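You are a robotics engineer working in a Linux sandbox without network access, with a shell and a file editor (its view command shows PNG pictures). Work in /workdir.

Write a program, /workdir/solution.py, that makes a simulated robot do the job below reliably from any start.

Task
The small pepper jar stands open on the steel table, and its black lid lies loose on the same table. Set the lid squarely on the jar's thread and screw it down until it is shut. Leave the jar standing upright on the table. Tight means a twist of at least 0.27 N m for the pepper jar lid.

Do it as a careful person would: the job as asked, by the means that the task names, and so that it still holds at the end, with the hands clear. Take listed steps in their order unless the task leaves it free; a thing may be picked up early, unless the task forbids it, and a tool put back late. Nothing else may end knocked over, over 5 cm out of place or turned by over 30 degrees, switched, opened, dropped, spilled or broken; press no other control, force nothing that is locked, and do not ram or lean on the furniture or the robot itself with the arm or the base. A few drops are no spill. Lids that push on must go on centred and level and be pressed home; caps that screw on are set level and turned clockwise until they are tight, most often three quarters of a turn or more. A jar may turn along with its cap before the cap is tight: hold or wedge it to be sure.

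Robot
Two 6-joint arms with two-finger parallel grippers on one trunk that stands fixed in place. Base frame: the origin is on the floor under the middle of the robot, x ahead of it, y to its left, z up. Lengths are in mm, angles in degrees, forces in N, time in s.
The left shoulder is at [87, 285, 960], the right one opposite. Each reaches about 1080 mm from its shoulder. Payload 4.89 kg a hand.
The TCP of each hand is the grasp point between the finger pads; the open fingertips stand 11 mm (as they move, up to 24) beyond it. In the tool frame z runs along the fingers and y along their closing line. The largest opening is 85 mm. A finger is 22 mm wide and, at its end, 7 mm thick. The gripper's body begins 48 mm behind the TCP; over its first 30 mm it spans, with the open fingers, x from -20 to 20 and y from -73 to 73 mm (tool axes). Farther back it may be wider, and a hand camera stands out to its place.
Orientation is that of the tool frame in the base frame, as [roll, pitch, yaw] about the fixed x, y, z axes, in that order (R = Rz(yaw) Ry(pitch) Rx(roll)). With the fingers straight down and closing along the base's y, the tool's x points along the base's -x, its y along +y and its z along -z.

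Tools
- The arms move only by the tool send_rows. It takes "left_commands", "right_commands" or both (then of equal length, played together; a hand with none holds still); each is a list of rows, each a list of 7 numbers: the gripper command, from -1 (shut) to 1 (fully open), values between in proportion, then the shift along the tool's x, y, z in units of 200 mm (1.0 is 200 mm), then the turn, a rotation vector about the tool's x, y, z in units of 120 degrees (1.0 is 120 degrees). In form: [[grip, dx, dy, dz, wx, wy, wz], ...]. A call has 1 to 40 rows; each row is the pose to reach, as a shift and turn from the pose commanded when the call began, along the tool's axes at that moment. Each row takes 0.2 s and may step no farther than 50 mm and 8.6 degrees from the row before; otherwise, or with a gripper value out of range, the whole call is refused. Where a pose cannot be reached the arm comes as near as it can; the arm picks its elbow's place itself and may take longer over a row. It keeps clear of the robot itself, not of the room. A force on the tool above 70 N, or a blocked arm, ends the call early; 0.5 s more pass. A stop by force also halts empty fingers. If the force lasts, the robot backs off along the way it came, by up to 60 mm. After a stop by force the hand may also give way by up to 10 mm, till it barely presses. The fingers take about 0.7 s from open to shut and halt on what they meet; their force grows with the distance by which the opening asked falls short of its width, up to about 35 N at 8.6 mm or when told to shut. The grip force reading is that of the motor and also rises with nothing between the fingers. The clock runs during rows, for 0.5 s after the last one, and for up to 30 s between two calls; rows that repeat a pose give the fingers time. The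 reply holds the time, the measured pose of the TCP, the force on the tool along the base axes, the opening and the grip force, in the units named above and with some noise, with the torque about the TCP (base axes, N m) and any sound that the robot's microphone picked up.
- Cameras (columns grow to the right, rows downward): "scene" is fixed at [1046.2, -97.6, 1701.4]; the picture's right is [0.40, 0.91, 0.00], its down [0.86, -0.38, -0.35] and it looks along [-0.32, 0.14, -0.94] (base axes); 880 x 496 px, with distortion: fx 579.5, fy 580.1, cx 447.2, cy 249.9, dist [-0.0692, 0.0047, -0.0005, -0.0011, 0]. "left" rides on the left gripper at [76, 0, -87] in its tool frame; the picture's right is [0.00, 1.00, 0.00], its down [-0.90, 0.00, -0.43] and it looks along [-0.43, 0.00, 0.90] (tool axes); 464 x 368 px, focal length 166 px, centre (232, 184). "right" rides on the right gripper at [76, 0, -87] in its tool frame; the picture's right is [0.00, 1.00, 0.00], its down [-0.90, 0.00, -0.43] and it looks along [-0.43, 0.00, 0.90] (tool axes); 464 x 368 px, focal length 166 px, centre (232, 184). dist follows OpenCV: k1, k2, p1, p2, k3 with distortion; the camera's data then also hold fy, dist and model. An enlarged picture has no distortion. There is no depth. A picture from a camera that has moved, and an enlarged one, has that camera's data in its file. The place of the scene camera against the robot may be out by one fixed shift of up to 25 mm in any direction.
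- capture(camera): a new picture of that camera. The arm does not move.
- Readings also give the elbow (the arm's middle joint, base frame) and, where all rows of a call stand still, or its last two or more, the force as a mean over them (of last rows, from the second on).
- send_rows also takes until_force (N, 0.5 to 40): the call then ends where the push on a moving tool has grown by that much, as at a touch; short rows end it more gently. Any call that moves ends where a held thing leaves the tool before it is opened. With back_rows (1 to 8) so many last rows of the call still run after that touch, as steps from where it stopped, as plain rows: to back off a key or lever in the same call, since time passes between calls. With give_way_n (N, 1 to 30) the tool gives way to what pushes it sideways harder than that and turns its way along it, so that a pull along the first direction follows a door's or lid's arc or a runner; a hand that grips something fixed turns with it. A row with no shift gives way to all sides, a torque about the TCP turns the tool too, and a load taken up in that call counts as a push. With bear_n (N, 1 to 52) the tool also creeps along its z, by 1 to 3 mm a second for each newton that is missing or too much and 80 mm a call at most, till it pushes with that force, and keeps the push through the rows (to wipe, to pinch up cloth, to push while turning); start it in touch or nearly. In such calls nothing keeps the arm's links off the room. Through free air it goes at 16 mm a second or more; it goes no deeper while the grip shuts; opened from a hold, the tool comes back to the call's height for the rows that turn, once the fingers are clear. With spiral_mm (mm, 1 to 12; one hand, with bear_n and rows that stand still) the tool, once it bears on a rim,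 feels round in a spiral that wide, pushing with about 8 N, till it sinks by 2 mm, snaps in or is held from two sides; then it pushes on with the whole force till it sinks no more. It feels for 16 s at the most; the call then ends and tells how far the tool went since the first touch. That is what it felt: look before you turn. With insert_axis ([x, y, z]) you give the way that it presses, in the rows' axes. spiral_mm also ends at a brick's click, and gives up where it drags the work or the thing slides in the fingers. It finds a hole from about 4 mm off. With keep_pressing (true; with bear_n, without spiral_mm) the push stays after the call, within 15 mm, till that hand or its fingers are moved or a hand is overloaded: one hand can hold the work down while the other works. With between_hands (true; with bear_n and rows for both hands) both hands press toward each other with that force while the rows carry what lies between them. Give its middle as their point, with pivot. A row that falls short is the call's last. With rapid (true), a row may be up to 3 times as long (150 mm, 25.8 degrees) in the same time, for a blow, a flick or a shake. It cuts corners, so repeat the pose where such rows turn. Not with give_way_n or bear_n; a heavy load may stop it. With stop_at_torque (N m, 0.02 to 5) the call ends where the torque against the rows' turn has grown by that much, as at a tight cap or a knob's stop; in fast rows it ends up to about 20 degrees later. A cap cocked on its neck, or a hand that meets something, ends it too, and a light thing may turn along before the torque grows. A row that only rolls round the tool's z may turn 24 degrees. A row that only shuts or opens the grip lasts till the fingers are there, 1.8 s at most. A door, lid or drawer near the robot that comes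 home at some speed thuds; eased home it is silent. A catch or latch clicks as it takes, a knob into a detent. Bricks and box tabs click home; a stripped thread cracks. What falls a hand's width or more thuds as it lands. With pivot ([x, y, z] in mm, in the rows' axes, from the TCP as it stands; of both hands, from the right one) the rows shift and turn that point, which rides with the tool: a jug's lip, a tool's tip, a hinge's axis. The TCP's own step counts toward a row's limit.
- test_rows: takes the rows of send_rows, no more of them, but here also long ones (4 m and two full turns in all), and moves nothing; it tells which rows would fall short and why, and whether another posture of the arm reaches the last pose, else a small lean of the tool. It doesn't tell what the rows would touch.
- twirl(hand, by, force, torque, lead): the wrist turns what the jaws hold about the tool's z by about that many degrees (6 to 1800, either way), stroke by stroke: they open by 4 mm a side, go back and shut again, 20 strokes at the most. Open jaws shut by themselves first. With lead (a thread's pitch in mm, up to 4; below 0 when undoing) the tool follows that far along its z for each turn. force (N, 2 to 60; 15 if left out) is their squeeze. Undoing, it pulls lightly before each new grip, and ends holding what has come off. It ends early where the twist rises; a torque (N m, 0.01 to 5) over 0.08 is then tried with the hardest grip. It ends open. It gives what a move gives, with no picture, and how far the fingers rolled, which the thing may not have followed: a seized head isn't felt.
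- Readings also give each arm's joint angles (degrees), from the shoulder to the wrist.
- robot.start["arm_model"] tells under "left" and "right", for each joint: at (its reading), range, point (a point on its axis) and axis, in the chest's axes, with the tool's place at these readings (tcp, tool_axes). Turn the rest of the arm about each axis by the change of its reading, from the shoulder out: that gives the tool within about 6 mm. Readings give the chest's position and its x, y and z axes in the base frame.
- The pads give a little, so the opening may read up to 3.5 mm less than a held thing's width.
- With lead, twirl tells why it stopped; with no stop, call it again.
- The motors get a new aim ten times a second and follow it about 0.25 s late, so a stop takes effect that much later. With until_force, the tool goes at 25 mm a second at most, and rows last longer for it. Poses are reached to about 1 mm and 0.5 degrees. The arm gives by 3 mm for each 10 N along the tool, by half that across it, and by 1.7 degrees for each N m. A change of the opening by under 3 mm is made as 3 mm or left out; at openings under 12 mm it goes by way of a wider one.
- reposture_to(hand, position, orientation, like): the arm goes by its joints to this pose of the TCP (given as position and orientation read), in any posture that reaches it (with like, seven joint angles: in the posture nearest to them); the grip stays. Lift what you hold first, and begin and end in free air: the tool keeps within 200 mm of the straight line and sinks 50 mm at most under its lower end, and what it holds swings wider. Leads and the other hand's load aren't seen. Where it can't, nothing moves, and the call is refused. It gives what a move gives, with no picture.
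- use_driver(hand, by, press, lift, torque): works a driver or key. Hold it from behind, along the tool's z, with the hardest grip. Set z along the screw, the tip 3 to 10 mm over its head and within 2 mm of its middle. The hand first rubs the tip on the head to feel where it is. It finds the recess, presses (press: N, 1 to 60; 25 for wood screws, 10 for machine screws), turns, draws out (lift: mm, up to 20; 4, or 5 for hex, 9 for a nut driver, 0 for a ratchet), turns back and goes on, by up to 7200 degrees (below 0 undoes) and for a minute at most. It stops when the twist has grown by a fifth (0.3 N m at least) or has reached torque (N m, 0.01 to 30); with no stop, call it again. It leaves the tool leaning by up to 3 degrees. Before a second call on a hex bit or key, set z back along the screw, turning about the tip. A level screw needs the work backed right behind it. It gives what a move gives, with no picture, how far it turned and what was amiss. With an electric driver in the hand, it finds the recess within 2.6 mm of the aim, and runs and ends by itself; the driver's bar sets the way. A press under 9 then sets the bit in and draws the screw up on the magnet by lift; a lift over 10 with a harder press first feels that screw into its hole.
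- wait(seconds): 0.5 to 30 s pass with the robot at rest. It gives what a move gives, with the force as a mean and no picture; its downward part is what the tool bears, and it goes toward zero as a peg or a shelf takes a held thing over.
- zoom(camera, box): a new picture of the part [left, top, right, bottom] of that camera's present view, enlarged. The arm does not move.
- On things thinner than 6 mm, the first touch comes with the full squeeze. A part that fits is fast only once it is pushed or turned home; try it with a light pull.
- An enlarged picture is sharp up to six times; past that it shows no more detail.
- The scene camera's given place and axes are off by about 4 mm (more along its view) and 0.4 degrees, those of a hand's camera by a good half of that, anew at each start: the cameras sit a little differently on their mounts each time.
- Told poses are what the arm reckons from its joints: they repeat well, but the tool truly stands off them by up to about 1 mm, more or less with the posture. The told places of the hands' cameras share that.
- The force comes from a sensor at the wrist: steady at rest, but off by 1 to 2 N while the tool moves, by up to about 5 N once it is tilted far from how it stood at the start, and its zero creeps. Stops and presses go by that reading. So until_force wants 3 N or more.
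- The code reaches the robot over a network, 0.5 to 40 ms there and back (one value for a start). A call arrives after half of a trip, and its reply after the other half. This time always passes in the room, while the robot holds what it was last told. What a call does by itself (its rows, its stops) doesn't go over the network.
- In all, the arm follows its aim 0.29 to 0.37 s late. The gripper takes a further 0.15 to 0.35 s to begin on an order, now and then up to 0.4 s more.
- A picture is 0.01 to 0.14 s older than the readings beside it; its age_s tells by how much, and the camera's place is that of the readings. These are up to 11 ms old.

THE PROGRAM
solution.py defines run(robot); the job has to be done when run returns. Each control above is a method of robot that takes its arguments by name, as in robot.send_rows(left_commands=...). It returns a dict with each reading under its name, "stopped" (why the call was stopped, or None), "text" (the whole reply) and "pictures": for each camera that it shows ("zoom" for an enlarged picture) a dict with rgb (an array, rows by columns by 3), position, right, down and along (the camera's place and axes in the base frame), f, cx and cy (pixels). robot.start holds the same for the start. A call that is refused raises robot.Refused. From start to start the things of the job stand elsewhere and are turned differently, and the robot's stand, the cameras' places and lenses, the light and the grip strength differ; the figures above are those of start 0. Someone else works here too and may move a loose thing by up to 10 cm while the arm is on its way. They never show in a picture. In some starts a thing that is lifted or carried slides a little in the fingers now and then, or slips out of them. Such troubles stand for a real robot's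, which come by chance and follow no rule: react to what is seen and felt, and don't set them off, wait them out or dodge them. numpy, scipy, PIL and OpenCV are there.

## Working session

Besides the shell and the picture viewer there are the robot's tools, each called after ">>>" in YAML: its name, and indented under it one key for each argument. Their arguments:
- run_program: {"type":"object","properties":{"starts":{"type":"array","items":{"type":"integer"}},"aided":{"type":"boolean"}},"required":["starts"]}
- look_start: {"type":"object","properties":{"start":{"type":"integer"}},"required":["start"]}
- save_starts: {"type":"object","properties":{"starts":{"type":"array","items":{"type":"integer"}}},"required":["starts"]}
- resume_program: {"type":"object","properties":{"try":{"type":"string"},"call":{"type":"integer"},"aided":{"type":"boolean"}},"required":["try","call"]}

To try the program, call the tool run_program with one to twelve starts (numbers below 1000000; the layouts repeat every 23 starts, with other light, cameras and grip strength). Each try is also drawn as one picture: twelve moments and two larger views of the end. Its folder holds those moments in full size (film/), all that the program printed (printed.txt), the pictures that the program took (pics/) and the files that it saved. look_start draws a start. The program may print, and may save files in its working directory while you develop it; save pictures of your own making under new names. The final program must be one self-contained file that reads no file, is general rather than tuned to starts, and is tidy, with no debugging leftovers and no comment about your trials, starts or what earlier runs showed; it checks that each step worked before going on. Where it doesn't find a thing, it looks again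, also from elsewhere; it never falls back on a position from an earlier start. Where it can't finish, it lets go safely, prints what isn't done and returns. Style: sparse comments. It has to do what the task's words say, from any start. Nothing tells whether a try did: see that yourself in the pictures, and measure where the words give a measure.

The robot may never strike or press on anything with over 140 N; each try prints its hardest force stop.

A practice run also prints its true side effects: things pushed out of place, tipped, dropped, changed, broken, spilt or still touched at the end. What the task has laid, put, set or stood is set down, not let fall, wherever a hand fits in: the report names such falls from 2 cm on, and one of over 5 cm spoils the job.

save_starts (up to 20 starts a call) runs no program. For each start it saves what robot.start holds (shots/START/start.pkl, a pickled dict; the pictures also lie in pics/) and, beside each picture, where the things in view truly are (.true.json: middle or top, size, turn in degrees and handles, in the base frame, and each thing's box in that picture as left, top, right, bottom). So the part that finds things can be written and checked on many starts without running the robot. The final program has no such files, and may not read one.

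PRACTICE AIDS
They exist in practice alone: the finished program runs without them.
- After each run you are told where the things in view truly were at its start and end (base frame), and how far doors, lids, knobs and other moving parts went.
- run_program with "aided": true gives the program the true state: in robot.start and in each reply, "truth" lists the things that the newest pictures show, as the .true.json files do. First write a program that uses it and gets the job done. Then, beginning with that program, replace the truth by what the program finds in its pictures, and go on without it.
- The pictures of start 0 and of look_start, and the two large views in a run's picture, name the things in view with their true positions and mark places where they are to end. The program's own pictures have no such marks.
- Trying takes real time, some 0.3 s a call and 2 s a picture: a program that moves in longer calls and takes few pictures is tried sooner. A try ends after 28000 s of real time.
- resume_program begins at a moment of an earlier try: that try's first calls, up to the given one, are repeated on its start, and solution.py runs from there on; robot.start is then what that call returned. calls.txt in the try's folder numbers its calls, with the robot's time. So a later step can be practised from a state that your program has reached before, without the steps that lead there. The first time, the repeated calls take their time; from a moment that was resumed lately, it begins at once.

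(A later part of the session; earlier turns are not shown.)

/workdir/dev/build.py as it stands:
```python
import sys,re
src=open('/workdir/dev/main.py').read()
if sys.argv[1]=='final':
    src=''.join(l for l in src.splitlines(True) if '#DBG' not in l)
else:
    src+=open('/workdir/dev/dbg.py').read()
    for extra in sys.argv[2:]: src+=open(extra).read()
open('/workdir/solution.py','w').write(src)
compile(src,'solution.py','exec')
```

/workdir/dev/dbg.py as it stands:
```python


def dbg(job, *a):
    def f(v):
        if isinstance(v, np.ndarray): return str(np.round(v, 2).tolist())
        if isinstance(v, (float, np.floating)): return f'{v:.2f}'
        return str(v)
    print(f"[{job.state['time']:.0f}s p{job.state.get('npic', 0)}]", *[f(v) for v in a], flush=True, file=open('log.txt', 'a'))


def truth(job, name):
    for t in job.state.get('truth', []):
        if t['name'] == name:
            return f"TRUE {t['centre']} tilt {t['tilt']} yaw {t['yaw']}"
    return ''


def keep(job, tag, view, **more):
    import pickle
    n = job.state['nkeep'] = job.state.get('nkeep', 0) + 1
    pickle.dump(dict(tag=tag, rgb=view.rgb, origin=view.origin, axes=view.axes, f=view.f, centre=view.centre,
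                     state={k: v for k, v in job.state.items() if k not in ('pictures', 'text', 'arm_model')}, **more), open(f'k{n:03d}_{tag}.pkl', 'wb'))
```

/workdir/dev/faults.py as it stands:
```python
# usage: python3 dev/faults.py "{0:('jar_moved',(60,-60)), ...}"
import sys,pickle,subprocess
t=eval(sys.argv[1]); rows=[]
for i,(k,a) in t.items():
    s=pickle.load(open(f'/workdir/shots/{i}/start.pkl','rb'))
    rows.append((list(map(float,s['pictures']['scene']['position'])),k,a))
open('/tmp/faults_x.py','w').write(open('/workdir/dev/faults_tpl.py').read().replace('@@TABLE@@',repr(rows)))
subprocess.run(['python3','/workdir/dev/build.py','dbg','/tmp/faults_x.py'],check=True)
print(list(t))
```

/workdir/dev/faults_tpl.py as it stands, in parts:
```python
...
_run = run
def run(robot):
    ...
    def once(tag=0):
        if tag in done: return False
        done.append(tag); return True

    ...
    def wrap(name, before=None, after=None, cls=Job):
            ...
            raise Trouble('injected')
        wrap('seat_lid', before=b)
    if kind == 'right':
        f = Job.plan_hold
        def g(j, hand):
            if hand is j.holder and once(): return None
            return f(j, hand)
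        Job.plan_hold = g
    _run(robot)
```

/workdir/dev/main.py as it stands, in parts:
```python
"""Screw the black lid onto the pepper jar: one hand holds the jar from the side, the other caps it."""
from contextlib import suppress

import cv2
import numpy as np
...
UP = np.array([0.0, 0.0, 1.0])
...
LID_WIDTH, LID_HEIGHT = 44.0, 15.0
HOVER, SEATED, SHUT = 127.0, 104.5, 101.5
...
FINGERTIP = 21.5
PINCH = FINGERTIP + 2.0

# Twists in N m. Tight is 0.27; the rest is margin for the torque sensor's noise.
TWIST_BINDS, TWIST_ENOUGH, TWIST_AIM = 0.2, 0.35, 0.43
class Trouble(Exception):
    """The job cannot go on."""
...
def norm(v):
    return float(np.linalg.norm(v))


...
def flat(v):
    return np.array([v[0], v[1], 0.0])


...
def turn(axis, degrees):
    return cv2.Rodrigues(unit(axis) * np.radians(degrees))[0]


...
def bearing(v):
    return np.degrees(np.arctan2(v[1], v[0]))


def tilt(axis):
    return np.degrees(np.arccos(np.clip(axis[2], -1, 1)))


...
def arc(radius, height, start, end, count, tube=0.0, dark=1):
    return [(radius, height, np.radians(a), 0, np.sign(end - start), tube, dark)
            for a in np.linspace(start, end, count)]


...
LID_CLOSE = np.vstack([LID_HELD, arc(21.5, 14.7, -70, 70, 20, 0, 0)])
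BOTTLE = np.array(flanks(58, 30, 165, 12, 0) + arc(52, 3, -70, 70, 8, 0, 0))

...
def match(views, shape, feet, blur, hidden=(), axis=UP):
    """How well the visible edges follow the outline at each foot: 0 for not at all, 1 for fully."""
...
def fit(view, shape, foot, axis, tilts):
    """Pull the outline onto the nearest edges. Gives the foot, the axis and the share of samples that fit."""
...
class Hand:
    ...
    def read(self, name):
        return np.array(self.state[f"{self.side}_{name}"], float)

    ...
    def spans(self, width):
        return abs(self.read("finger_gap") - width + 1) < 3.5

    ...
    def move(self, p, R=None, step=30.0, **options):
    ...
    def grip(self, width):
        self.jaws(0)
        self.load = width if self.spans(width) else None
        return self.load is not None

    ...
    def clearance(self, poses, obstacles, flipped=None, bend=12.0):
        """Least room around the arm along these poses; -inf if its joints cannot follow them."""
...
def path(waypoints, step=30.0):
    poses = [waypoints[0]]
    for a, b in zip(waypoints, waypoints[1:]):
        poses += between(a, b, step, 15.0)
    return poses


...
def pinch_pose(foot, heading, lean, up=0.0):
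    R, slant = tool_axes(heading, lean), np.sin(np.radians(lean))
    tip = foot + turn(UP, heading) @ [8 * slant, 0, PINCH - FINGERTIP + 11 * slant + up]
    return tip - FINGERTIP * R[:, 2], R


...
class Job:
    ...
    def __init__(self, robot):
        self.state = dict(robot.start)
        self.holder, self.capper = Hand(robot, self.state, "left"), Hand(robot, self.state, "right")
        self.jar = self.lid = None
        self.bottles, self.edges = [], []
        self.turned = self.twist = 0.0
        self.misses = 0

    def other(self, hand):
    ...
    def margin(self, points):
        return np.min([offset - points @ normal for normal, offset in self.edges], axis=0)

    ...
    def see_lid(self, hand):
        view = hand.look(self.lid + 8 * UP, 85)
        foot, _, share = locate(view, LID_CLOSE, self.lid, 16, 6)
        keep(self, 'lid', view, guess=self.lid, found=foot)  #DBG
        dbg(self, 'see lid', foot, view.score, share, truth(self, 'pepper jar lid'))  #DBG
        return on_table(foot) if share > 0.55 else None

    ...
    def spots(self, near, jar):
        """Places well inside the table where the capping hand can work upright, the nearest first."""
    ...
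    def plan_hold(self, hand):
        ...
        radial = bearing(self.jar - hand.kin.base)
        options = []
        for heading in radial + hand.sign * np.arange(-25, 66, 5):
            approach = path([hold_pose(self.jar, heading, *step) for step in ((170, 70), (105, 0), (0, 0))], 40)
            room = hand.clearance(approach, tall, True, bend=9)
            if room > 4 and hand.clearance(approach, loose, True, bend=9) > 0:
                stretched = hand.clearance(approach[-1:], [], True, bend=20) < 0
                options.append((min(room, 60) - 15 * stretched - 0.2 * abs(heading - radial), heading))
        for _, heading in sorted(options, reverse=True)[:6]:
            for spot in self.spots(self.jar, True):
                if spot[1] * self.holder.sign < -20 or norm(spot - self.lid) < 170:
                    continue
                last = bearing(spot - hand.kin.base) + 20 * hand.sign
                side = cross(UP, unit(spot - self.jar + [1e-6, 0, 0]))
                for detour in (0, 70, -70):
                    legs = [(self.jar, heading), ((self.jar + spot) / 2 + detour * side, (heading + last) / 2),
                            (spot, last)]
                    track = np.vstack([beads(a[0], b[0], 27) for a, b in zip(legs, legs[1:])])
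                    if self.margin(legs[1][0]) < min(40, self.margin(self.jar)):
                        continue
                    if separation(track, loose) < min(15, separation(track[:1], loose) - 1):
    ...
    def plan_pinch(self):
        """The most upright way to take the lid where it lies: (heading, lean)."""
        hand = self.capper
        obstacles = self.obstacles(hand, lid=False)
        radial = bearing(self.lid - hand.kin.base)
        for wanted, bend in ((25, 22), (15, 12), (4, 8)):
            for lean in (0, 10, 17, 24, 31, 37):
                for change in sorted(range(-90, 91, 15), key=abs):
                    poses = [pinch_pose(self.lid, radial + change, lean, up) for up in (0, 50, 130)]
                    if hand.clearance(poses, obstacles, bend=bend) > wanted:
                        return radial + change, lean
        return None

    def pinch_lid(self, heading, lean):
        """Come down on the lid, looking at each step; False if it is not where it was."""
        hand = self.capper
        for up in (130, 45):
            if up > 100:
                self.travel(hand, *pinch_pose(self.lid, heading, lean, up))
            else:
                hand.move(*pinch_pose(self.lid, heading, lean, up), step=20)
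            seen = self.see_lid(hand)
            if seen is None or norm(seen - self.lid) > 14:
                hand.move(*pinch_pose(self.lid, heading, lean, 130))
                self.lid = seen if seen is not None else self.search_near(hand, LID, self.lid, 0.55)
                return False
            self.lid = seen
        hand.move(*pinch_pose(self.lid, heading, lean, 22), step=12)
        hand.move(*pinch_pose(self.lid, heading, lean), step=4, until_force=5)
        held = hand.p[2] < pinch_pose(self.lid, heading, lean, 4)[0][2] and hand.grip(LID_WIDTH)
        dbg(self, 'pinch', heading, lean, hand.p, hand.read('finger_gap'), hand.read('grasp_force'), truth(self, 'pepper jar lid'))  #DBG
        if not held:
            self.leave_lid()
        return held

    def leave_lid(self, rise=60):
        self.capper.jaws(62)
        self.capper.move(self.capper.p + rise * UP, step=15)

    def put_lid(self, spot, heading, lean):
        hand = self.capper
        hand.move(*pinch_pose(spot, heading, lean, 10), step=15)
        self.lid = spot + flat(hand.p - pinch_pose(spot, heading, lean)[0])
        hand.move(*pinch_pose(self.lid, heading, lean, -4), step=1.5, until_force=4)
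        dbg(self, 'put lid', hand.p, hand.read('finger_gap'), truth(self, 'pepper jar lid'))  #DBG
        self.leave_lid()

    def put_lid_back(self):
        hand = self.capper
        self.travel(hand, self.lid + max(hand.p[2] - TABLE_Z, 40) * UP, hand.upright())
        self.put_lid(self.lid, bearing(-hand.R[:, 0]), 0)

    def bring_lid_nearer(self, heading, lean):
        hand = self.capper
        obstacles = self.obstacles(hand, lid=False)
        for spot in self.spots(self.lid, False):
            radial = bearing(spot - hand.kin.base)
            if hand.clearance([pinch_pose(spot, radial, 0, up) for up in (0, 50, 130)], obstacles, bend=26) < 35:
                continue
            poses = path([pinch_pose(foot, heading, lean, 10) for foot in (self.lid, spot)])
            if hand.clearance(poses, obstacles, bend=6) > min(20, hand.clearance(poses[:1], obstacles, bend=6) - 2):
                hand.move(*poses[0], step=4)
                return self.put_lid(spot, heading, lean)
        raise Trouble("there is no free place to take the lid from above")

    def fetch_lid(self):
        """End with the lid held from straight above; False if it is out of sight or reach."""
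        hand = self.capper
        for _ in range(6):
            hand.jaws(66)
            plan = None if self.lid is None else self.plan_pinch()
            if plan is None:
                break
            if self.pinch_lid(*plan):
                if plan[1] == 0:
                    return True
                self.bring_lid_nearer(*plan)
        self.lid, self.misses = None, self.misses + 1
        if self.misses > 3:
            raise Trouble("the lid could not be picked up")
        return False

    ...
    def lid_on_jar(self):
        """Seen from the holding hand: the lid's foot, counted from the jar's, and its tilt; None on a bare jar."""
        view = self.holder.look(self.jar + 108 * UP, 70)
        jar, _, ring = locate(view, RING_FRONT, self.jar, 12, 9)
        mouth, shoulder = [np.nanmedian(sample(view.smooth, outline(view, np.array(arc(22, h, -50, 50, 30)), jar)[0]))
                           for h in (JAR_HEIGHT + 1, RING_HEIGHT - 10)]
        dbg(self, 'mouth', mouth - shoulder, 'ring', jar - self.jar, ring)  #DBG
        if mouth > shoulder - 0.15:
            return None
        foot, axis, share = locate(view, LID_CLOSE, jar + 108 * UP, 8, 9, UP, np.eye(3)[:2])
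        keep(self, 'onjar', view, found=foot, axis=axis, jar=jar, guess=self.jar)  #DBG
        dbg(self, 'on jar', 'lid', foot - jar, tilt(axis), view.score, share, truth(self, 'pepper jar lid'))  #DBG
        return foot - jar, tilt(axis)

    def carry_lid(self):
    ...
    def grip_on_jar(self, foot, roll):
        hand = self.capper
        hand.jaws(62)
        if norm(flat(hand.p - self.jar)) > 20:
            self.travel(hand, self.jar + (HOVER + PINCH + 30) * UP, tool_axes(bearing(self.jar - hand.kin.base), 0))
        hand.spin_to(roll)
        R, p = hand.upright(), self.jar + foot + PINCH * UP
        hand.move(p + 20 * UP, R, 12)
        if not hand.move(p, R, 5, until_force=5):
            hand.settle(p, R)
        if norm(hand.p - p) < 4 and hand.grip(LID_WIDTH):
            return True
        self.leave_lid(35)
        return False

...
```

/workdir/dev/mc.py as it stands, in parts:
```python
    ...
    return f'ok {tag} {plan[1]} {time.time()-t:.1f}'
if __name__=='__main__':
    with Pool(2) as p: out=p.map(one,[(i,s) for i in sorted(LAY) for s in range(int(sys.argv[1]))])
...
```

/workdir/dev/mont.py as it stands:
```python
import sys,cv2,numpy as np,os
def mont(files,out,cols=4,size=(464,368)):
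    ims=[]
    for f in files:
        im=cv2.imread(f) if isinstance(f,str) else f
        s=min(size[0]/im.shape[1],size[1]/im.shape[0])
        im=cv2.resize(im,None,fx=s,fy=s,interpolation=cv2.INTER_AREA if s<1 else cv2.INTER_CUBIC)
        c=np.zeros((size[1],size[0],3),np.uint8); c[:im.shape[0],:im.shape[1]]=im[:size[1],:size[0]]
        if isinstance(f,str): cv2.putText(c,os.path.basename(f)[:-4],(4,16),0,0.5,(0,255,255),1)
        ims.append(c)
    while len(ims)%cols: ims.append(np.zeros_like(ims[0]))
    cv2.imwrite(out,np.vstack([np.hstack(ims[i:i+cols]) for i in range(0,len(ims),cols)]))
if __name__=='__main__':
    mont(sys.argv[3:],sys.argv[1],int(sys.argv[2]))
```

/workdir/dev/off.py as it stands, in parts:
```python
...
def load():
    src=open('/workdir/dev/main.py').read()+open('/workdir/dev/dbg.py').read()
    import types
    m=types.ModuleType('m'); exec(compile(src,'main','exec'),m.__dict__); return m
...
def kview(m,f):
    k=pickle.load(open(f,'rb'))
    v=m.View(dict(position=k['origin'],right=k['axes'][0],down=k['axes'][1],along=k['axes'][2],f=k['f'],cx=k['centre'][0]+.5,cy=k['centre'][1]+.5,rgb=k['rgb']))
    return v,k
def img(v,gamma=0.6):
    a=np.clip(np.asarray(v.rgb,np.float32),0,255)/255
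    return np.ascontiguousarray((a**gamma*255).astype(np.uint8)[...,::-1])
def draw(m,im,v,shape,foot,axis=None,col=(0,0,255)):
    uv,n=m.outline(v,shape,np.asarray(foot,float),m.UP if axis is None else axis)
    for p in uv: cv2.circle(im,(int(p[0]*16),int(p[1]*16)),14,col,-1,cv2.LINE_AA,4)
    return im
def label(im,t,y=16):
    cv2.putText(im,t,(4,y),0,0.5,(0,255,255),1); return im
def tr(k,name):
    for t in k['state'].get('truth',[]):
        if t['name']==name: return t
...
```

View /tmp/o.png

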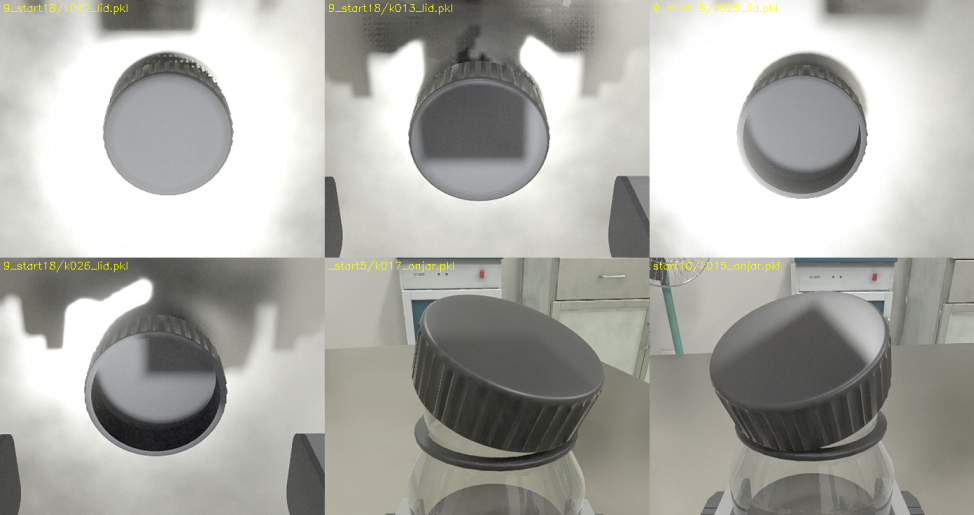

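```bash
cd /workdir; python3 - <<'E'
s=open('dev/main.py').read()
def rep(a,b,n=1):
    global s
    assert s.count(a)==n,(a,s.count(a))
    s=s.replace(a,b)
rep('from contextlib import suppress\n','from contextlib import suppress\nfrom itertools import product\n')
rep('PINCH = FINGERTIP + 2.0\n','PINCH = FINGERTIP + 2.0\nSLANT = 37\n')
rep('BOTTLE = np.array(','LID_FLOOR = np.array(arc(20, 2, 235, 125, 24))\nBOTTLE = np.array(')
rep('return abs(self.read("finger_gap") - width + 1) < 3.5','return -4.5 < self.read("finger_gap") - width < 6')
rep('''PINCH - FINGERTIP + 11 * slant + up]
    return tip - FINGERTIP * R[:, 2], R
''','''PINCH - FINGERTIP + 11 * abs(slant) + up]
    return tip - FINGERTIP * R[:, 2], R


def on_edge(pose, foot, degrees):
    """A pinch on the lid at foot, once the lid is tipped onto its edge about the closing line."""
    p, R = pose
    T = turn(R[:, 1], degrees)
    return foot + LID_WIDTH / 2 * UP + T @ (p - foot - LID_HEIGHT / 2 * UP), T @ R


def raised(pose, up):
    return pose[0] + up * UP, pose[1]
''')
rep('''        self.misses = 0
''','''        self.inverted, self.misses = False, 0
''')
rep('''        dbg(self, 'see lid', foot, view.score, share, truth(self, 'pepper jar lid'))  #DBG
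''','''        self.inverted = match([view], LID_FLOOR, foot[None], 2.5)[0] > 0.4
        dbg(self, 'see lid', foot, view.score, share, 'hollow', match([view], LID_FLOOR, foot[None], 2.5)[0], truth(self, 'pepper jar lid'))  #DBG
''')
rep('''        for _, heading in sorted(options, reverse=True)[:6]:
            for spot in self.spots(self.jar, True):
                if spot[1] * self.holder.sign < -20 or norm(spot - self.lid) < 170:
                    continue
''','''        spots = [spot for spot in self.spots(self.jar, True) if spot[1] >= -20]
        for apart, (_, heading) in product((170, 125, 90), sorted(options, reverse=True)[:6]):
            for spot in spots:
                if norm(spot - self.lid) < apart:
                    continue
''')
rep('''            for lean in (0, 10, 17, 24, 31, 37):
''','''            for lean in (SLANT,) if self.inverted else (0, 10, 17, 24, 31, SLANT):
''')
rep('''            seen = self.see_lid(hand)
            if seen is None or norm(seen - self.lid) > 14:
''','''            seen = self.see_lid(hand)
            if seen is None or norm(seen - self.lid) > 14 or self.inverted and lean != SLANT:
''')
rep('''    def put_lid(self, spot, heading, lean):
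        hand = self.capper
        hand.move(*pinch_pose(spot, heading, lean, 10), step=15)
        self.lid = spot + flat(hand.p - pinch_pose(spot, heading, lean)[0])
        hand.move(*pinch_pose(self.lid, heading, lean, -4), step=1.5, until_force=4)
''','''    def put_lid(self, pose):
        hand = self.capper
        hand.move(*raised(pose, 10), step=15)
        hand.move(*raised(pose, -4), step=1.5, until_force=4)
''')
rep('''        self.put_lid(self.lid, bearing(-hand.R[:, 0]), 0)
''','''        self.put_lid(pinch_pose(self.lid, bearing(-hand.R[:, 0]), 0))
''')
rep('''                return self.put_lid(spot, heading, lean)
        raise Trouble("there is no free place to take the lid from above")
''','''                self.lid = spot
                return self.put_lid(pinch_pose(spot, heading, lean))
        raise Trouble("there is no free place to take the lid from above")

    def turn_lid_over(self, heading):
        """Stand the lid on its edge, take it from the other side, and lay it down open side under."""
        hand = self.capper
        obstacles = self.obstacles(hand)
        for spot, change in product(self.spots(self.lid, False), (0, 30, -30, 60, -60)):
            first, last = [pinch_pose(spot, heading + change, lean) for lean in (SLANT, SLANT - 90)]
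            stood, taken = on_edge(first, spot, 90), on_edge(last, spot, -90)
            there = [raised(pose, 15) for pose in ((hand.p, hand.R), first, stood)]
            onward = [stood, raised(stood, 60), raised(taken, 60), taken, last, raised(last, 60)]
            if hand.clearance(path(onward), obstacles) > 20 and hand.clearance(path(there), obstacles, bend=6) > 3:
                break
        else:
            raise Trouble("the lid lies upside down, and there is no room to turn it over")
        dbg(self, 'flip', spot, heading, change)  #DBG
        for pose in there:
            hand.move(*pose, step=10)
        self.lid, self.inverted = spot, False
        self.put_lid(stood)
        hand.move(*raised(taken, 60))
        hand.move(*taken, step=5, until_force=5)
        if not hand.grip(LID_WIDTH):
            return self.leave_lid()
        hand.move(*raised(taken, 15), step=5)
        hand.move(*raised(last, 25))
        self.put_lid(last)
''')
rep('''            if self.pinch_lid(*plan):
                if plan[1] == 0:
                    return True
                self.bring_lid_nearer(*plan)
''','''            heading, lean = plan
            if not self.pinch_lid(heading, lean):
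                continue
            if self.inverted:
                self.turn_lid_over(heading)
            elif lean:
                self.bring_lid_nearer(heading, lean)
            else:
                return True
''')
rep('''        return foot - jar, tilt(axis)
''','''        return (foot - jar, tilt(axis)) if share > 0.68 else (SHUT * UP, 90.0)
''')
rep('''        if norm(hand.p - p) < 4 and hand.grip(LID_WIDTH):
            return True
''','''        if norm(hand.p - p) < 4 and hand.grip(LID_WIDTH):
            return True
        dbg(self, 'no grip on jar', hand.p - p, hand.read('finger_gap'))  #DBG
''')
open('dev/main.py','w').write(s)
E
cat > /tmp/v.py <<'E'
import sys; sys.path.insert(0,'/workdir/dev')
from off import *
m=load()
up,dn=[],[]
for f in glob.glob('/workdir/runs/01[4-9]_start*/*_lid.pkl'):
    v,k=kview(m,f); t=tr(k,'pepper jar lid')
    if 'found' not in k: continue
    sc=[m.match([v],m.LID_FLOOR,np.array(k['found'])[None],b)[0] for b in (1.5,2.5,4)]
    inv='019_start18' in f and int(f.split('/k')[-1][:3])>20
    (dn if inv else up).append(sc+[f])
a=np.array([u[:3] for u in up],float); print(len(a),a.max(0),np.percentile(a,[50,95,99],axis=0))
for u in sorted(up,key=lambda u:-u[1])[:5]: print(np.round(u[:3],2),u[3])
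print(np.round([d[:3] for d in dn],2))
E
python3 /tmp/v.py; grep -h "on jar lid" runs/01[4578]_*/log.txt | awk '{print $11}' | sort -n | head -8 | tr '\n' ' '
```

```text
288 [0.33432547 0.504029   0.67216854] [[0.04719671 0.09465284 0.15679528]
 [0.11698694 0.17995126 0.27221739]
 [0.13367476 0.20652659 0.30857963]]
[0.33 0.5  0.67] /workdir/runs/016_start2/k012_lid.pkl
[0.16 0.25 0.33] /workdir/runs/017_start3011/k013_lid.pkl
[0.12 0.21 0.31] /workdir/runs/014_start112/k014_lid.pkl
[0.12 0.21 0.31] /workdir/runs/014_start113/k014_lid.pkl
[0.13 0.2  0.29] /workdir/runs/015_start231/k013_lid.pkl
[[ 0.88  0.94  0.97]
 [ 0.28  0.14  0.03]
 [ 0.9   0.95  0.98]
 [ 0.85  0.93  0.96]
 [ 0.62  0.52  0.44]
 [ 0.91  0.96  0.97]
 [ 0.5   0.4   0.32]
 [ 0.57  0.46  0.36]
 [ 0.24  0.08 -0.  ]
 [ 0.42  0.3   0.19]
 [ 0.9   0.95  0.97]
 [ 0.91  0.95  0.97]]
0.80 0.82 0.82 0.83 0.83 0.83 0.84 0.84 
```

```bash
cd /workdir; cat > /tmp/v.py <<'E'
import sys; sys.path.insert(0,'/workdir/dev')
from off import *
m=load(); ims=[]
for f in sorted(glob.glob('/workdir/runs/019_start18/*_lid.pkl'))[2:]:
    v,k=kview(m,f); sc=m.match([v],m.LID_FLOOR,np.array(k['found'])[None],1.5)[0]
    if sc<.6:
        im=img(v); draw(m,im,v,m.LID_CLOSE,k['found']); draw(m,im,v,m.LID_FLOOR,k['found'],col=(0,255,0)); ims.append(label(im,f'{sc:.2f} {np.round(k["found"],1)}'))
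cv2.imwrite('/tmp/o.png',cv2.resize(np.hstack(ims[:4]),None,fx=.7,fy=.7,interpolation=cv2.INTER_AREA))
E
python3 /tmp/v.py
```

```text
(no output)
```

View /tmp/o.png

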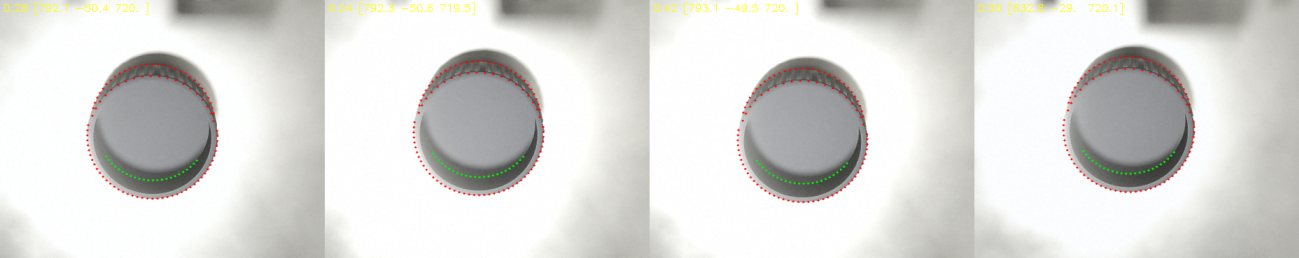

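```bash
cd /workdir; python3 - <<'E'
s=open('dev/main.py').read()
a='''        self.inverted = match([view], LID_FLOOR, foot[None], 2.5)[0] > 0.4
        dbg(self, 'see lid', foot, view.score, share, 'hollow', match([view], LID_FLOOR, foot[None], 2.5)[0], truth(self, 'pepper jar lid'))  #DBG
'''
b='''        hollow = match([view], LID_FLOOR, foot - np.arange(8)[:, None] * UP, 1.5).max()
        self.inverted = share > 0.55 and hollow > 0.4
        dbg(self, 'see lid', foot, view.score, share, 'hollow', hollow, truth(self, 'pepper jar lid'))  #DBG
'''
assert a in s; open('dev/main.py','w').write(s.replace(a,b))
s=open('dev/faults_tpl.py').read()
s=s.replace("    _run(robot)\n","""    if kind == 'flip':
        def a(j, *_):
            if 1 not in done: j.inverted = True
        wrap('see_lid', after=a)
        wrap('turn_lid_over', before=lambda j, *_: once(1))
    _run(robot)
""")
open('dev/faults_tpl.py','w').write(s)
E
python3 dev/faults.py "{24:('flip',0),25:('flip',0),26:('flip',0),27:('flip',0),28:('flip',0),29:('flip',0), 5:('askew',(-2,-2)), 10:('askew',(-3,1)), 18:('lid_slip',(15,-45,127)), 19:('lid_slip',(-10,-60,127)), 0:('lid_slip',(30,-110,70))}"
```

```text
[24, 25, 26, 27, 28, 29, 5, 10, 18, 19, 0]
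```

>>> run_program:
  starts: [24,25,26,27,28,29,5,10,18,19,0]
  aided: true

```text
start 24: the program ran to its end; ended at 264 s after 142 calls; force stops 0; side effects: none; picture: runs/020_start24/film.png
truly, at the start (base frame, mm): pepper jar middle [1020.0, -10.0, 777.0], turned 94.0 degrees; rice wine bottle middle [832.0, 514.0, 870.0], turned 0.0 degrees; rice wine bottle middle [846.0, 686.0, 890.0], turned 0.0 degrees
truly, at the end (base frame, mm): pepper jar middle [817.0, 36.0, 777.0], turned 119.0 degrees; pepper jar lid middle [817.0, 36.0, 829.0], turned 42.0 degrees
FAULT flip 0

start 25: the program ran to its end; ended at 257 s after 142 calls; force stops 0; side effects: none; picture: runs/020_start25/film.png
truly, at the start (base frame, mm): pepper jar middle [773.0, 258.0, 777.0], turned 56.0 degrees; rice wine bottle middle [832.0, 520.0, 870.0], turned 0.0 degrees; rice wine bottle middle [846.0, 692.0, 890.0], turned 0.0 degrees; pepper jar lid middle [950.0, -120.0, 728.0], turned 0.0 degrees
truly, at the end (base frame, mm): pepper jar middle [749.0, 120.0, 777.0], turned 66.0 degrees; pepper jar lid middle [749.0, 120.0, 829.0], turned 117.0 degrees; rice wine bottle middle [832.0, 520.0, 870.0], turned 0.0 degrees
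FAULT flip 0

start 26: the program ran to its end; ended at 266 s after 145 calls; force stops 0; side effects: none; picture: runs/020_start26/film.png
truly, at the start (base frame, mm): pepper jar middle [776.0, 133.0, 777.0], turned -113.0 degrees; rice wine bottle middle [847.0, 396.0, 870.0], turned 0.0 degrees; rice wine bottle middle [861.0, 568.0, 890.0], turned 0.0 degrees
truly, at the end (base frame, mm): pepper jar middle [788.0, 80.0, 777.0], turned -96.0 degrees; pepper jar lid middle [788.0, 80.0, 829.0], turned 83.0 degrees; rice wine bottle middle [847.0, 396.0, 870.0], turned 0.0 degrees
FAULT flip 0

start 27: the program ran to its end; ended at 260 s after 141 calls; force stops 0; side effects: none; picture: runs/020_start27/film.png
truly, at the start (base frame, mm): pepper jar middle [887.0, 137.0, 777.0], turned -126.0 degrees; rice wine bottle middle [832.0, 417.0, 870.0], turned 0.0 degrees; rice wine bottle middle [846.0, 589.0, 890.0], turned 0.0 degrees
truly, at the end (base frame, mm): pepper jar middle [792.0, 78.0, 777.0], turned -118.0 degrees; pepper jar lid middle [792.0, 78.0, 829.0], turned 132.0 degrees; rice wine bottle middle [832.0, 417.0, 870.0], turned 0.0 degrees
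FAULT flip 0

start 28: the program ran to its end; ended at 527 s after 292 calls; force stops 0; side effects: none; picture: runs/020_start28/film.png
truly, at the start (base frame, mm): pepper jar middle [819.0, -90.0, 777.0], turned 60.0 degrees
truly, at the end (base frame, mm): pepper jar middle [839.0, -16.0, 777.0], turned 161.0 degrees; pepper jar lid middle [671.0, -27.0, 728.0], turned 62.0 degrees; rice wine bottle middle [875.0, 396.0, 870.0], turned 0.0 degrees
FAULT flip 0
Not done: the lid could not be picked up.

start 29: the program ran to its end; ended at 248 s after 138 calls; force stops 0; side effects: none; picture: runs/020_start29/film.png
truly, at the start (base frame, mm): pepper jar middle [715.0, 88.0, 777.0], turned 128.0 degrees; rice wine bottle middle [820.0, 396.0, 870.0], turned 0.0 degrees; rice wine bottle middle [834.0, 568.0, 890.0], turned 0.0 degrees; pepper jar lid middle [900.0, -70.0, 728.0], turned 0.0 degrees
truly, at the end (base frame, mm): pepper jar middle [712.0, 90.0, 777.0], turned 149.0 degrees; pepper jar lid middle [712.0, 90.0, 829.0], turned 95.0 degrees; rice wine bottle middle [820.0, 396.0, 870.0], turned 0.0 degrees
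FAULT flip 0

start 5: the program ran to its end; ended at 162 s after 95 calls; force stops 0; side effects: none; picture: runs/020_start5/film.png
truly, at the start (base frame, mm): pepper jar middle [819.0, -90.0, 777.0], turned 60.0 degrees; rice wine bottle middle [875.0, 396.0, 870.0], turned 0.0 degrees; pepper jar lid middle [900.0, -70.0, 728.0], turned 0.0 degrees
truly, at the end (base frame, mm): pepper jar middle [735.0, -24.0, 777.0], turned 79.0 degrees; pepper jar lid middle [735.0, -24.0, 829.0], turned 100.0 degrees
FAULT askew (-2, -2)

start 10: the program ran to its end; ended at 206 s after 114 calls; force stops 0; side effects: none; picture: runs/020_start10/film.png
truly, at the start (base frame, mm): pepper jar middle [989.0, 66.0, 777.0], turned 130.0 degrees; rice wine bottle middle [930.0, 346.0, 870.0], turned 0.0 degrees
truly, at the end (base frame, mm): pepper jar middle [807.0, 40.0, 777.0], turned 121.0 degrees; pepper jar lid middle [807.0, 40.0, 829.0], turned -60.0 degrees; rice wine bottle middle [930.0, 346.0, 870.0], turned 0.0 degrees
FAULT askew (-3, 1)

start 18: the program ran to its end; ended at 415 s after 243 calls; force stops 0; side effects: none; picture: runs/020_start18/film.png
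truly, at the start (base frame, mm): pepper jar middle [920.0, 358.0, 777.0], turned 167.0 degrees; rice wine bottle middle [782.0, 452.0, 870.0], turned 0.0 degrees; rice wine bottle middle [796.0, 624.0, 890.0], turned 0.0 degrees; pepper jar lid middle [900.0, -120.0, 728.0], turned 0.0 degrees
truly, at the end (base frame, mm): pepper jar middle [691.0, 202.0, 777.0], turned 156.0 degrees; pepper jar lid middle [691.0, 202.0, 829.0], turned -34.0 degrees; rice wine bottle middle [782.0, 452.0, 870.0], turned 0.0 degrees; rice wine bottle middle [796.0, 624.0, 890.0], turned 0.0 degrees
FAULT lid_slip (15, -45, 127)

start 19: the program ran to its end; ended at 444 s after 261 calls; force stops 0; side effects: none; picture: runs/020_start19/film.png
truly, at the start (base frame, mm): pepper jar middle [995.0, 22.0, 777.0], turned 103.0 degrees; rice wine bottle middle [785.0, 346.0, 870.0], turned 0.0 degrees; rice wine bottle middle [799.0, 518.0, 890.0], turned 0.0 degrees
truly, at the end (base frame, mm): pepper jar middle [822.0, -22.0, 777.0], turned 109.0 degrees; pepper jar lid middle [822.0, -22.0, 829.0], turned 158.0 degrees; rice wine bottle middle [785.0, 346.0, 870.0], turned 0.0 degrees
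FAULT lid_slip (-10, -60, 127)

start 0: the program ran to its end; ended at 271 s after 162 calls; force stops 0; side effects: none; picture: runs/020_start0/film.png
truly, at the start (base frame, mm): pepper jar middle [1030.0, 169.0, 777.0], turned 125.0 degrees; rice wine bottle middle [1020.0, 346.0, 870.0], turned 0.0 degrees; rice wine bottle middle [1034.0, 518.0, 890.0], turned 0.0 degrees
truly, at the end (base frame, mm): pepper jar middle [791.0, 60.0, 777.0], turned 126.0 degrees; pepper jar lid middle [791.0, 60.0, 829.0], turned 95.0 degrees; rice wine bottle middle [1020.0, 346.0, 870.0], turned 0.0 degrees
FAULT lid_slip (30, -110, 70)
```

```bash
cd /workdir; cp dev/main.py dev/main_v4.py; F='s/TRUE/T/g; s/\.0\b//g; s/ yaw [-0-9.]*//g'; sed -n '/see lid/,$p' runs/020_start28/log.txt | grep "see lid\|flip\|put lid\|pinch\|plan\|search\|STOP\|SLIP" | sed "$F" | cut -c1-135 | head -32; echo; for s in 18 19; do echo == $s; sed -n '/FAULT/,$p' runs/020_start$s/log.txt | grep "SLIP\|flip\|pinch\|plan\|search\|STOP" | sed "$F" | cut -c1-130; done; grep -h "see lid" runs/020*/log.txt | grep TRUE | sed 's/.*hollow \([-0-9.]*\) .*tilt \([0-9]*\).*/\2 \1/' | sort -n -k1,1 -k2,2 | awk '{a[$1]=a[$1]" "$2} END{for(k in a) print k":"a[k]}'
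```

```text
[75s p17] see lid [897.62, -70.71, 721.98] 0.90 0.82 hollow 0.08 T [900, -70, 728] tilt 0
[80s p18] see lid [899.3, -69.79, 719.22] 0.89 0.91 hollow 0.11 T [900, -70, 728] tilt 0
[83s p19] see lid [899.69, -69.83, 719.38] 0.91 0.95 hollow 0.07 T [900, -70, 728] tilt 0
[89s p19] pinch 22.64 37 [892.8, -73, 746.1] 43.5 41.3 T [900, -70, 728] tilt 0
[89s p19] flip [810, -180, 720] 22.64 60
[103s p19] put lid [812.1, -162.1, 750.5] 43.5 T [810, -180, 742] tilt 90
[126s p19] put lid [811.1, -169.1, 744.6] 43.5 T [810, -179, 728] tilt 180
[135s p20] see lid [808.72, -178.87, 720.58] 0.89 0.89 hollow 0.77 T [810, -179, 728] tilt 180
[141s p21] see lid [812.5, -177.43, 712.8] 0.86 0.69 hollow 0.98 T [810, -179, 728] tilt 180
[144s p22] see lid [812.49, -177.8, 716.72] 0.90 0.74 hollow 0.98 T [810, -179, 728] tilt 180
[150s p22] pinch 17.85 37 [804.9, -179.7, 746.2] 43.5 41.5 T [810, -179, 728] tilt 180
[150s p22] flip [810, -200, 720] 17.85 60
[163s p22] put lid [812.7, -181.8, 747.3] 43.5 T [809, -200, 742] tilt 90
[185s p22] put lid [812.7, -189.6, 744.5] 43.2 T [811, -199, 728] tilt 0
[194s p23] see lid [809.7, -198.99, 718.96] 0.86 0.94 hollow -0.12 T [811, -199, 728] tilt 0
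[197s p24] see lid [809.67, -199.12, 720.33] 0.76 0.82 hollow 0.10 T [811, -199, 728] tilt 0
[203s p24] pinch 16.35 0 [809.6, -199.2, 743.8] 43.5 41.2 T [811, -199, 728] tilt 0
[252s p27] see lid [794.03, -215.71, 725.19] 0.11 0.09 hollow 0.03 T [698, -9, 797] tilt 81
[254s p28] search near [757.17, -244.12, 720] 0.64
[257s p29] see lid [743.8, -247.37, 724.21] 0.08 0.00 hollow 0.00 T [698, -9, 797] tilt 82
[259s p30] search near [697.17, -286.62, 720] 0.68
[262s p31] see lid [685.86, -289.29, 730.13] 0.16 0.15 hollow 0.04 T [698, -9, 797] tilt 82
[264s p32] search near [644.67, -184.12, 720] 0.36
[289s p40] plan left [([725, -15], -33), ([788, -18], -21), ([850, -20], -9)]
[372s p56] plan left [([845, -20], -29), ([845, -20], -19), ([845, -20], -9)]
[461s p72] plan left [([840, -20], -29), ([840, -20], -19), ([840, -20], -9)]

== 18
[104s p18] SLIPPED right None [745.5, 117.2, 895.7] 0 T [777, 41, 728] tilt 180 T [731, 162, 777] tilt 0
[132s p27] plan left [([730, 160], -21), ([710, 180], -10), ([690, 200], 1)]
[202s p38] pinch 32.77 37 [772.5, 38.6, 746.2] 43.2 36.4 T [777, 41, 728] tilt 180
[202s p38] flip [750, -40, 720] 32.77 60
[206s p38] STOP right stopped in row 11 (right hand): the held thing left the tool; the commanded pose is now the measured one [74
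[206s p38] SLIPPED right stopped in row 11 (right hand): the held thing left the tool; the commanded pose is now the measured one 
[235s p47] plan left [([690, 200], -19), ([690, 200], -9), ([690, 200], 1)]
[302s p57] pinch 28.67 37 [754.1, -39.3, 745.6] 43.5 36.2 T [758, -37, 728] tilt 180
[302s p57] flip [750, -60, 720] 28.67 60
[353s p59] pinch 27.55 0 [749, -60.7, 743.1] 43.2 36.6 T [750, -60, 728] tilt 0
== 19
[220s p39] SLIPPED right None [816.9, -80.9, 895.1] 0 T [846, -259, 728] tilt 180 T [827, -21, 777] tilt 0
[249s p48] plan left [([825, -20], -25), ([825, -20], -17), ([825, -20], -10)]
[326s p60] pinch 11.59 37 [841.8, -260.2, 746.4] 43.5 24.6 T [846, -260, 728] tilt 180
[326s p60] flip [810, -260, 720] 11.59 60
[377s p62] pinch 12.04 0 [809.8, -258.8, 743.6] 43.5 25.3 T [810, -259, 728] tilt 0
0: -0.49 -0.41 -0.31 -0.12 -0.09 -0.09 -0.07 -0.07 -0.07 -0.07 -0.06 -0.06 -0.02 -0.02 -0.02 -0.01 -0.00 0.05 0.06 0.07 0.07 0.07 0.07 0.07 0.07 0.08 0.08 0.09 0.09 0.09 0.09 0.09 0.09 0.09 0.09 0.09 0.10 0.10 0.10 0.10 0.10 0.10 0.11 0.11 0.11 0.11 0.11 0.11 0.11 0.12 0.12 0.12 0.15 0.15
81: 0.03
82: 0.00 0.04
180: 0.40 0.55 0.76 0.77 0.96 0.96 0.96 0.97 0.97 0.98 0.98 0.98 0.98 0.98 0.98 0.98 0.98 0.98 0.98 0.98 0.98
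```

```bash
cd /workdir; F='s/TRUE/T/g; s/\.0\b//g; s/ yaw [-0-9.]*//g'; sed -n '/203s p24/,/254s/p' runs/020_start28/log.txt | sed "$F" | cut -c1-200; grep "axis\|neck" runs/020_start28/log.txt | head -3 | sed "$F"; grep "206s" runs/020_start18/log.txt | cut -c100-400; sed -n '/FAULT/,$p' runs/020_start19/log.txt | head -3 | cut -c1-150;  grep "\] plan\|\] pinch\|survey" runs/020_start19/log.txt | head -9 | sed "$F" | cut -c1-130
```

```text
[203s p24] pinch 16.35 0 [809.6, -199.2, 743.8] 43.5 41.2 T [811, -199, 728] tilt 0
[210s p24] route right 2 16.47 [729.31, -15.39, 870.5]
[215s p25] in hand [-6.82, 0.31, 28.47] [-0.14, -0, -0.99] 0.74 0.85 world [735.89, -12.68, 841.85] T [731, -15, 855] tilt 1
[221s p25] above [-0.94, 0.08, 117.58] T [722, -18, 849] tilt 8 T [730, -16, 777] tilt 0
[224s p25] touch [0.36, 0.38, 107.78] T [723, -18, 839] tilt 8
[225s p25] touch [0.36, 0.48, 107.68] T [723, -18, 839] tilt 9
[242s p25] SPIRAL [-0.54, -1.52, 107.38] None T [722, -19, 839] tilt 10
[246s p26] mouth 0.51 ring [4.47, 2.19, -0.14] 0.90
[248s p26] route right 1 25.60 [809.67, -199.12, 873.5]
[252s p27] see lid [794.03, -215.71, 725.19] 0.11 0.09 hollow 0.03 T [698, -9, 797] tilt 81
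[254s p28] search near [757.17, -244.12, 720] 0.64
[63s p14] neck [728.02, -16.35, 721.72] 0.69 0.86 T [730, -16, 777] tilt 0
[66s p15] neck [730.42, -14.23, 721.4] 0.65 0.81 T [730, -16, 777] tilt 0
[66s p15] axis [729.31, -15.39, 720] bias [-0.68, -1.46, 1.56]
ose is now the measured one [749.9, -48.6, 760.4]
d pose is now the measured one [749.9, -48.6, 760.4] 32.1 TRUE [751.0, -39.0, 728.0] tilt 180 yaw 65.0 TRUE [693.0, 202.0, 777.0] tilt 0 yaw 134.0
[217s p39] FAULT drop [816.7, -81.1, 870.5]
[220s p39] SLIPPED right None [816.9, -80.9, 895.1] 0.0 TRUE [846.0, -259.0, 728.0] tilt 180 yaw 175.0 TRUE [827.0, -21.0, 777.0] tilt 0 yaw 96.0
[224s p40] mouth 0.26 ring [3.15, -3.17, -0.48] 1.00
[9s p8] survey jar [995, 25, 720] 0.71 T [995, 22, 777] tilt 0
[9s p8] survey lid [1000, -120, 720] 0.79 next 0.52 
[9s p8] plan left [([995, 25], 2), ([922, 2], -4), ([850, -20], -9)]
[81s p18] pinch 17.69 24 [994.8, -121.2, 745.9] 43.5 24.8 T [1000, -120, 728] tilt 0
[114s p27] survey jar [850, -20, 720] 0.61 T [848, -21, 777] tilt 0
[114s p27] survey lid [940, -150, 720] 0.86 next 0.47 
[114s p27] plan left [([850, -20], -19), ([840, -20], -14), ([830, -20], -10)]
[183s p37] pinch 17.05 10 [938.1, -149.5, 745.7] 43.2 24.6 T [941, -149, 728] tilt 0
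[204s p39] pinch 17.00 0 [910.6, -160.4, 744.1] 43.2 24.4 T [911, -160, 728] tilt 0
```

```bash
cd /workdir; cat > /tmp/v.py <<'E'
import sys; sys.path.insert(0,'/workdir/dev')
from off import *
from scipy.spatial.transform import Rotation
m=load(); ims=[]
for f in [glob.glob('/workdir/runs/020_start28/*_inhand.pkl')[0],glob.glob('/workdir/runs/018_start41/*_inhand.pkl')[0]]:
    v,k=kview(m,f); p=np.array(k['state']['right_position']); R=Rotation.from_euler('xyz',k['state']['right_orientation'],degrees=True).as_matrix()
    ims.append(img(v))
    im=img(v); draw(m,im,v,m.LID_HELD,k['found'],k['axis']); draw(m,im,v,m.LID_HELD,p+23.5*R[:,2],col=(0,255,0)); ims.append(im)
    print(m.fit(v,m.LID_HELD,p+23.5*R[:,2],-R[:,2],R[:,0])[2], m.match([v],m.LID_HELD,np.array([p+23.5*R[:,2]]),3))
cv2.imwrite('/tmp/o.png',np.hstack(ims[:2]+ims[3:]))
E
python3 /tmp/v.py
```

```text
0.8108108108108109 [0.67590375]
0.5 [0.03211035]
```

View /tmp/o.png

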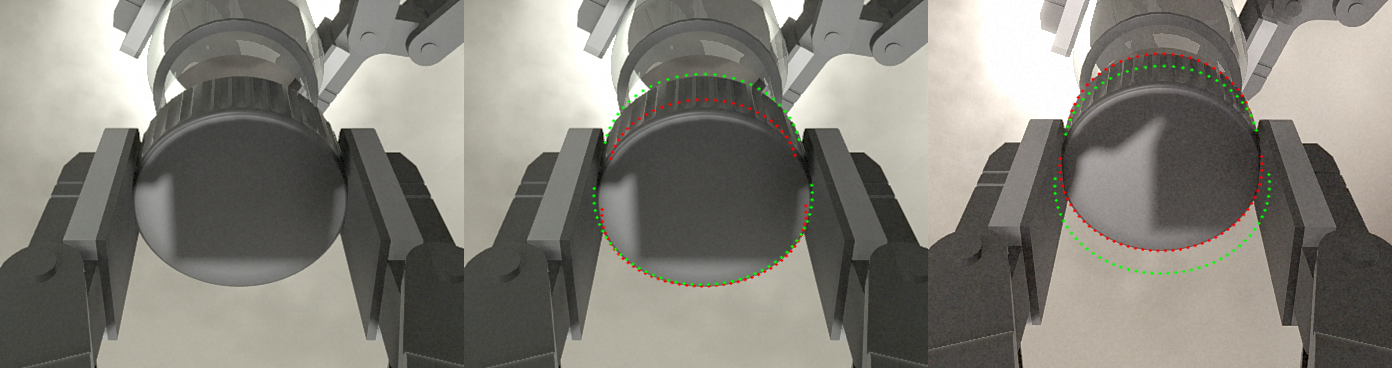

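```bash
cd /workdir; nproc; cat > dev/margin.py <<'E'
import sys; sys.path.insert(0,'/workdir/dev')
from off import *
from scipy.spatial.transform import Rotation
from multiprocessing import Pool
m=load(); cv2.setNumThreads(1); UP=m.UP
def cands(view,shape,guess,radius,rise,axis=UP,tilts=(),n=8):
    scale=view.scale(guess+shape[:,1].mean()*axis); blur=round(max(1.3,.7*scale),1)
    across,up=[np.arange(-s,s+.01,1.3*blur/scale) for s in (radius,rise)]
    feet=guess+np.stack(np.meshgrid(across,across,up),-1).reshape(-1,3)
    sc=m.match([view],shape[::2],feet,blur,axis=axis); out=[]
    for _ in range(n):
        pk=feet[sc.argmax()]; f=m.fit(view,shape,pk,axis,tilts); out.append((*f,m.match([view],shape,f[0][None],1.5,axis=f[1])[0])); sc[np.linalg.norm(feet-pk,axis=1)<3]=-1
    return out
SH=dict(held=m.LID_HELD,close=m.LID_CLOSE,
  dark=np.array(m.arc(21,14,80,280,44,1,0)+m.arc(22,0,-75,75,30,0,1)),
  rich=np.array(m.arc(21,14,80,280,44,1,0)+m.arc(22,0,-75,75,30,0,1)+m.arc(21.5,14.7,-70,70,20,0,0)))
def one(a):
    f,name=a; v,k=kview(m,f); p=np.array(k['state']['right_position']); R=Rotation.from_euler('xyz',k['state']['right_orientation'],degrees=True).as_matrix()
    c=cands(v,SH[name],p+23.5*R[:,2],10,12,-R[:,2],R[:,0])
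    return [(*(R.T@(x[0]-p)),np.degrees(np.arcsin(x[1]@R[:,0])),x[2],x[3]) for x in c]
if __name__=='__main__':
    fs=[f for f in sorted(glob.glob('/workdir/runs/0[12][0-9]_start*/*_inhand.pkl')) if int(f.split('/')[3][:3])>=14 and '019_start18' not in f and int(f.split('/k')[-1][:3])<40]
    res={}
    with Pool(2) as P:
        for name in SH: res[name]=P.map(one,[(f,name) for f in fs])
    pickle.dump((fs,res),open('/tmp/margin.pkl','wb'))
    for name in SH:
        for key,lab in ((lambda c:c[4],'share'),(lambda c:c[5],'match'),(lambda c:c[4]+c[5],'both')):
            rows=[]
            for f,cs in zip(fs,res[name]):
                good=[c for c in cs if abs(c[0])<2.5 and abs(c[3])<3]
                if not good: rows.append((-9,f)); continue
                b=max(good,key=key); o=[key(c) for c in cs if np.linalg.norm(np.subtract(c[:3],b[:3]))>2]
                rows.append((key(b)-max(o,default=0),f))
            rows.sort(); print(name,lab,len(rows),[(round(r,2),f.split('/')[3][:3]+'_'+f.split('/')[3][9:]) for r,f in rows[:6]])
E
time python3 dev/margin.py 2>&1 | sed 's/np.float64//g'
```

```text
2
held share 75 [(-0.03, '020_10'), (-0.03, '020_28'), (0.03, '019_5'), (0.04, '017_3011'), (0.05, '016_14'), (0.05, '016_9')]
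held match 75 [((-0.01), '019_10'), ((0.02), '020_10'), ((0.07), '016_9'), ((0.07), '020_10'), ((0.08), '019_21'), ((0.08), '016_20')]
held both 75 [((0.08), '020_10'), ((0.1), '020_10'), ((0.12), '019_10'), ((0.12), '016_9'), ((0.16), '020_28'), ((0.21), '016_8')]
close share 75 [(0.04, '014_20002'), (0.04, '017_3009'), (0.07, '019_23'), (0.1, '020_10'), (0.1, '020_26'), (0.1, '017_3012')]
close match 75 [((0.05), '020_10'), ((0.12), '015_240'), ((0.14), '020_25'), ((0.17), '019_21'), ((0.17), '020_5'), ((0.17), '017_3012')]
close both 75 [((0.18), '020_10'), ((0.22), '017_3009'), ((0.23), '014_20002'), ((0.27), '020_26'), ((0.28), '020_25'), ((0.28), '017_3012')]
dark share 75 [(0.05, '020_10'), (0.07, '020_0'), (0.08, '017_3009'), (0.08, '019_21'), (0.09, '015_235'), (0.09, '020_26')]
dark match 75 [((-0.0), '020_10'), ((0.06), '019_21'), ((0.09), '017_3001'), ((0.12), '020_0'), ((0.14), '014_20003'), ((0.15), '018_41')]
dark both 75 [((0.08), '020_10'), ((0.14), '019_21'), ((0.19), '020_0'), ((0.24), '017_3001'), ((0.27), '020_26'), ((0.28), '018_41')]
rich share 75 [(-9, '020_10'), (0.03, '017_3009'), (0.04, '014_20002'), (0.06, '020_25'), (0.06, '020_26'), (0.06, '017_3012')]
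rich match 75 [(-9, '020_10'), ((0.15), '020_26'), ((0.15), '017_3009'), ((0.15), '020_25'), ((0.16), '015_234'), ((0.16), '014_20002')]
rich both 75 [(-9, '020_10'), ((0.18), '017_3009'), ((0.18), '015_248'), ((0.2), '014_20002'), ((0.21), '020_26'), ((0.22), '020_25')]
real	1m33.908s
user	2m49.029s
sys	0m3.848s
```

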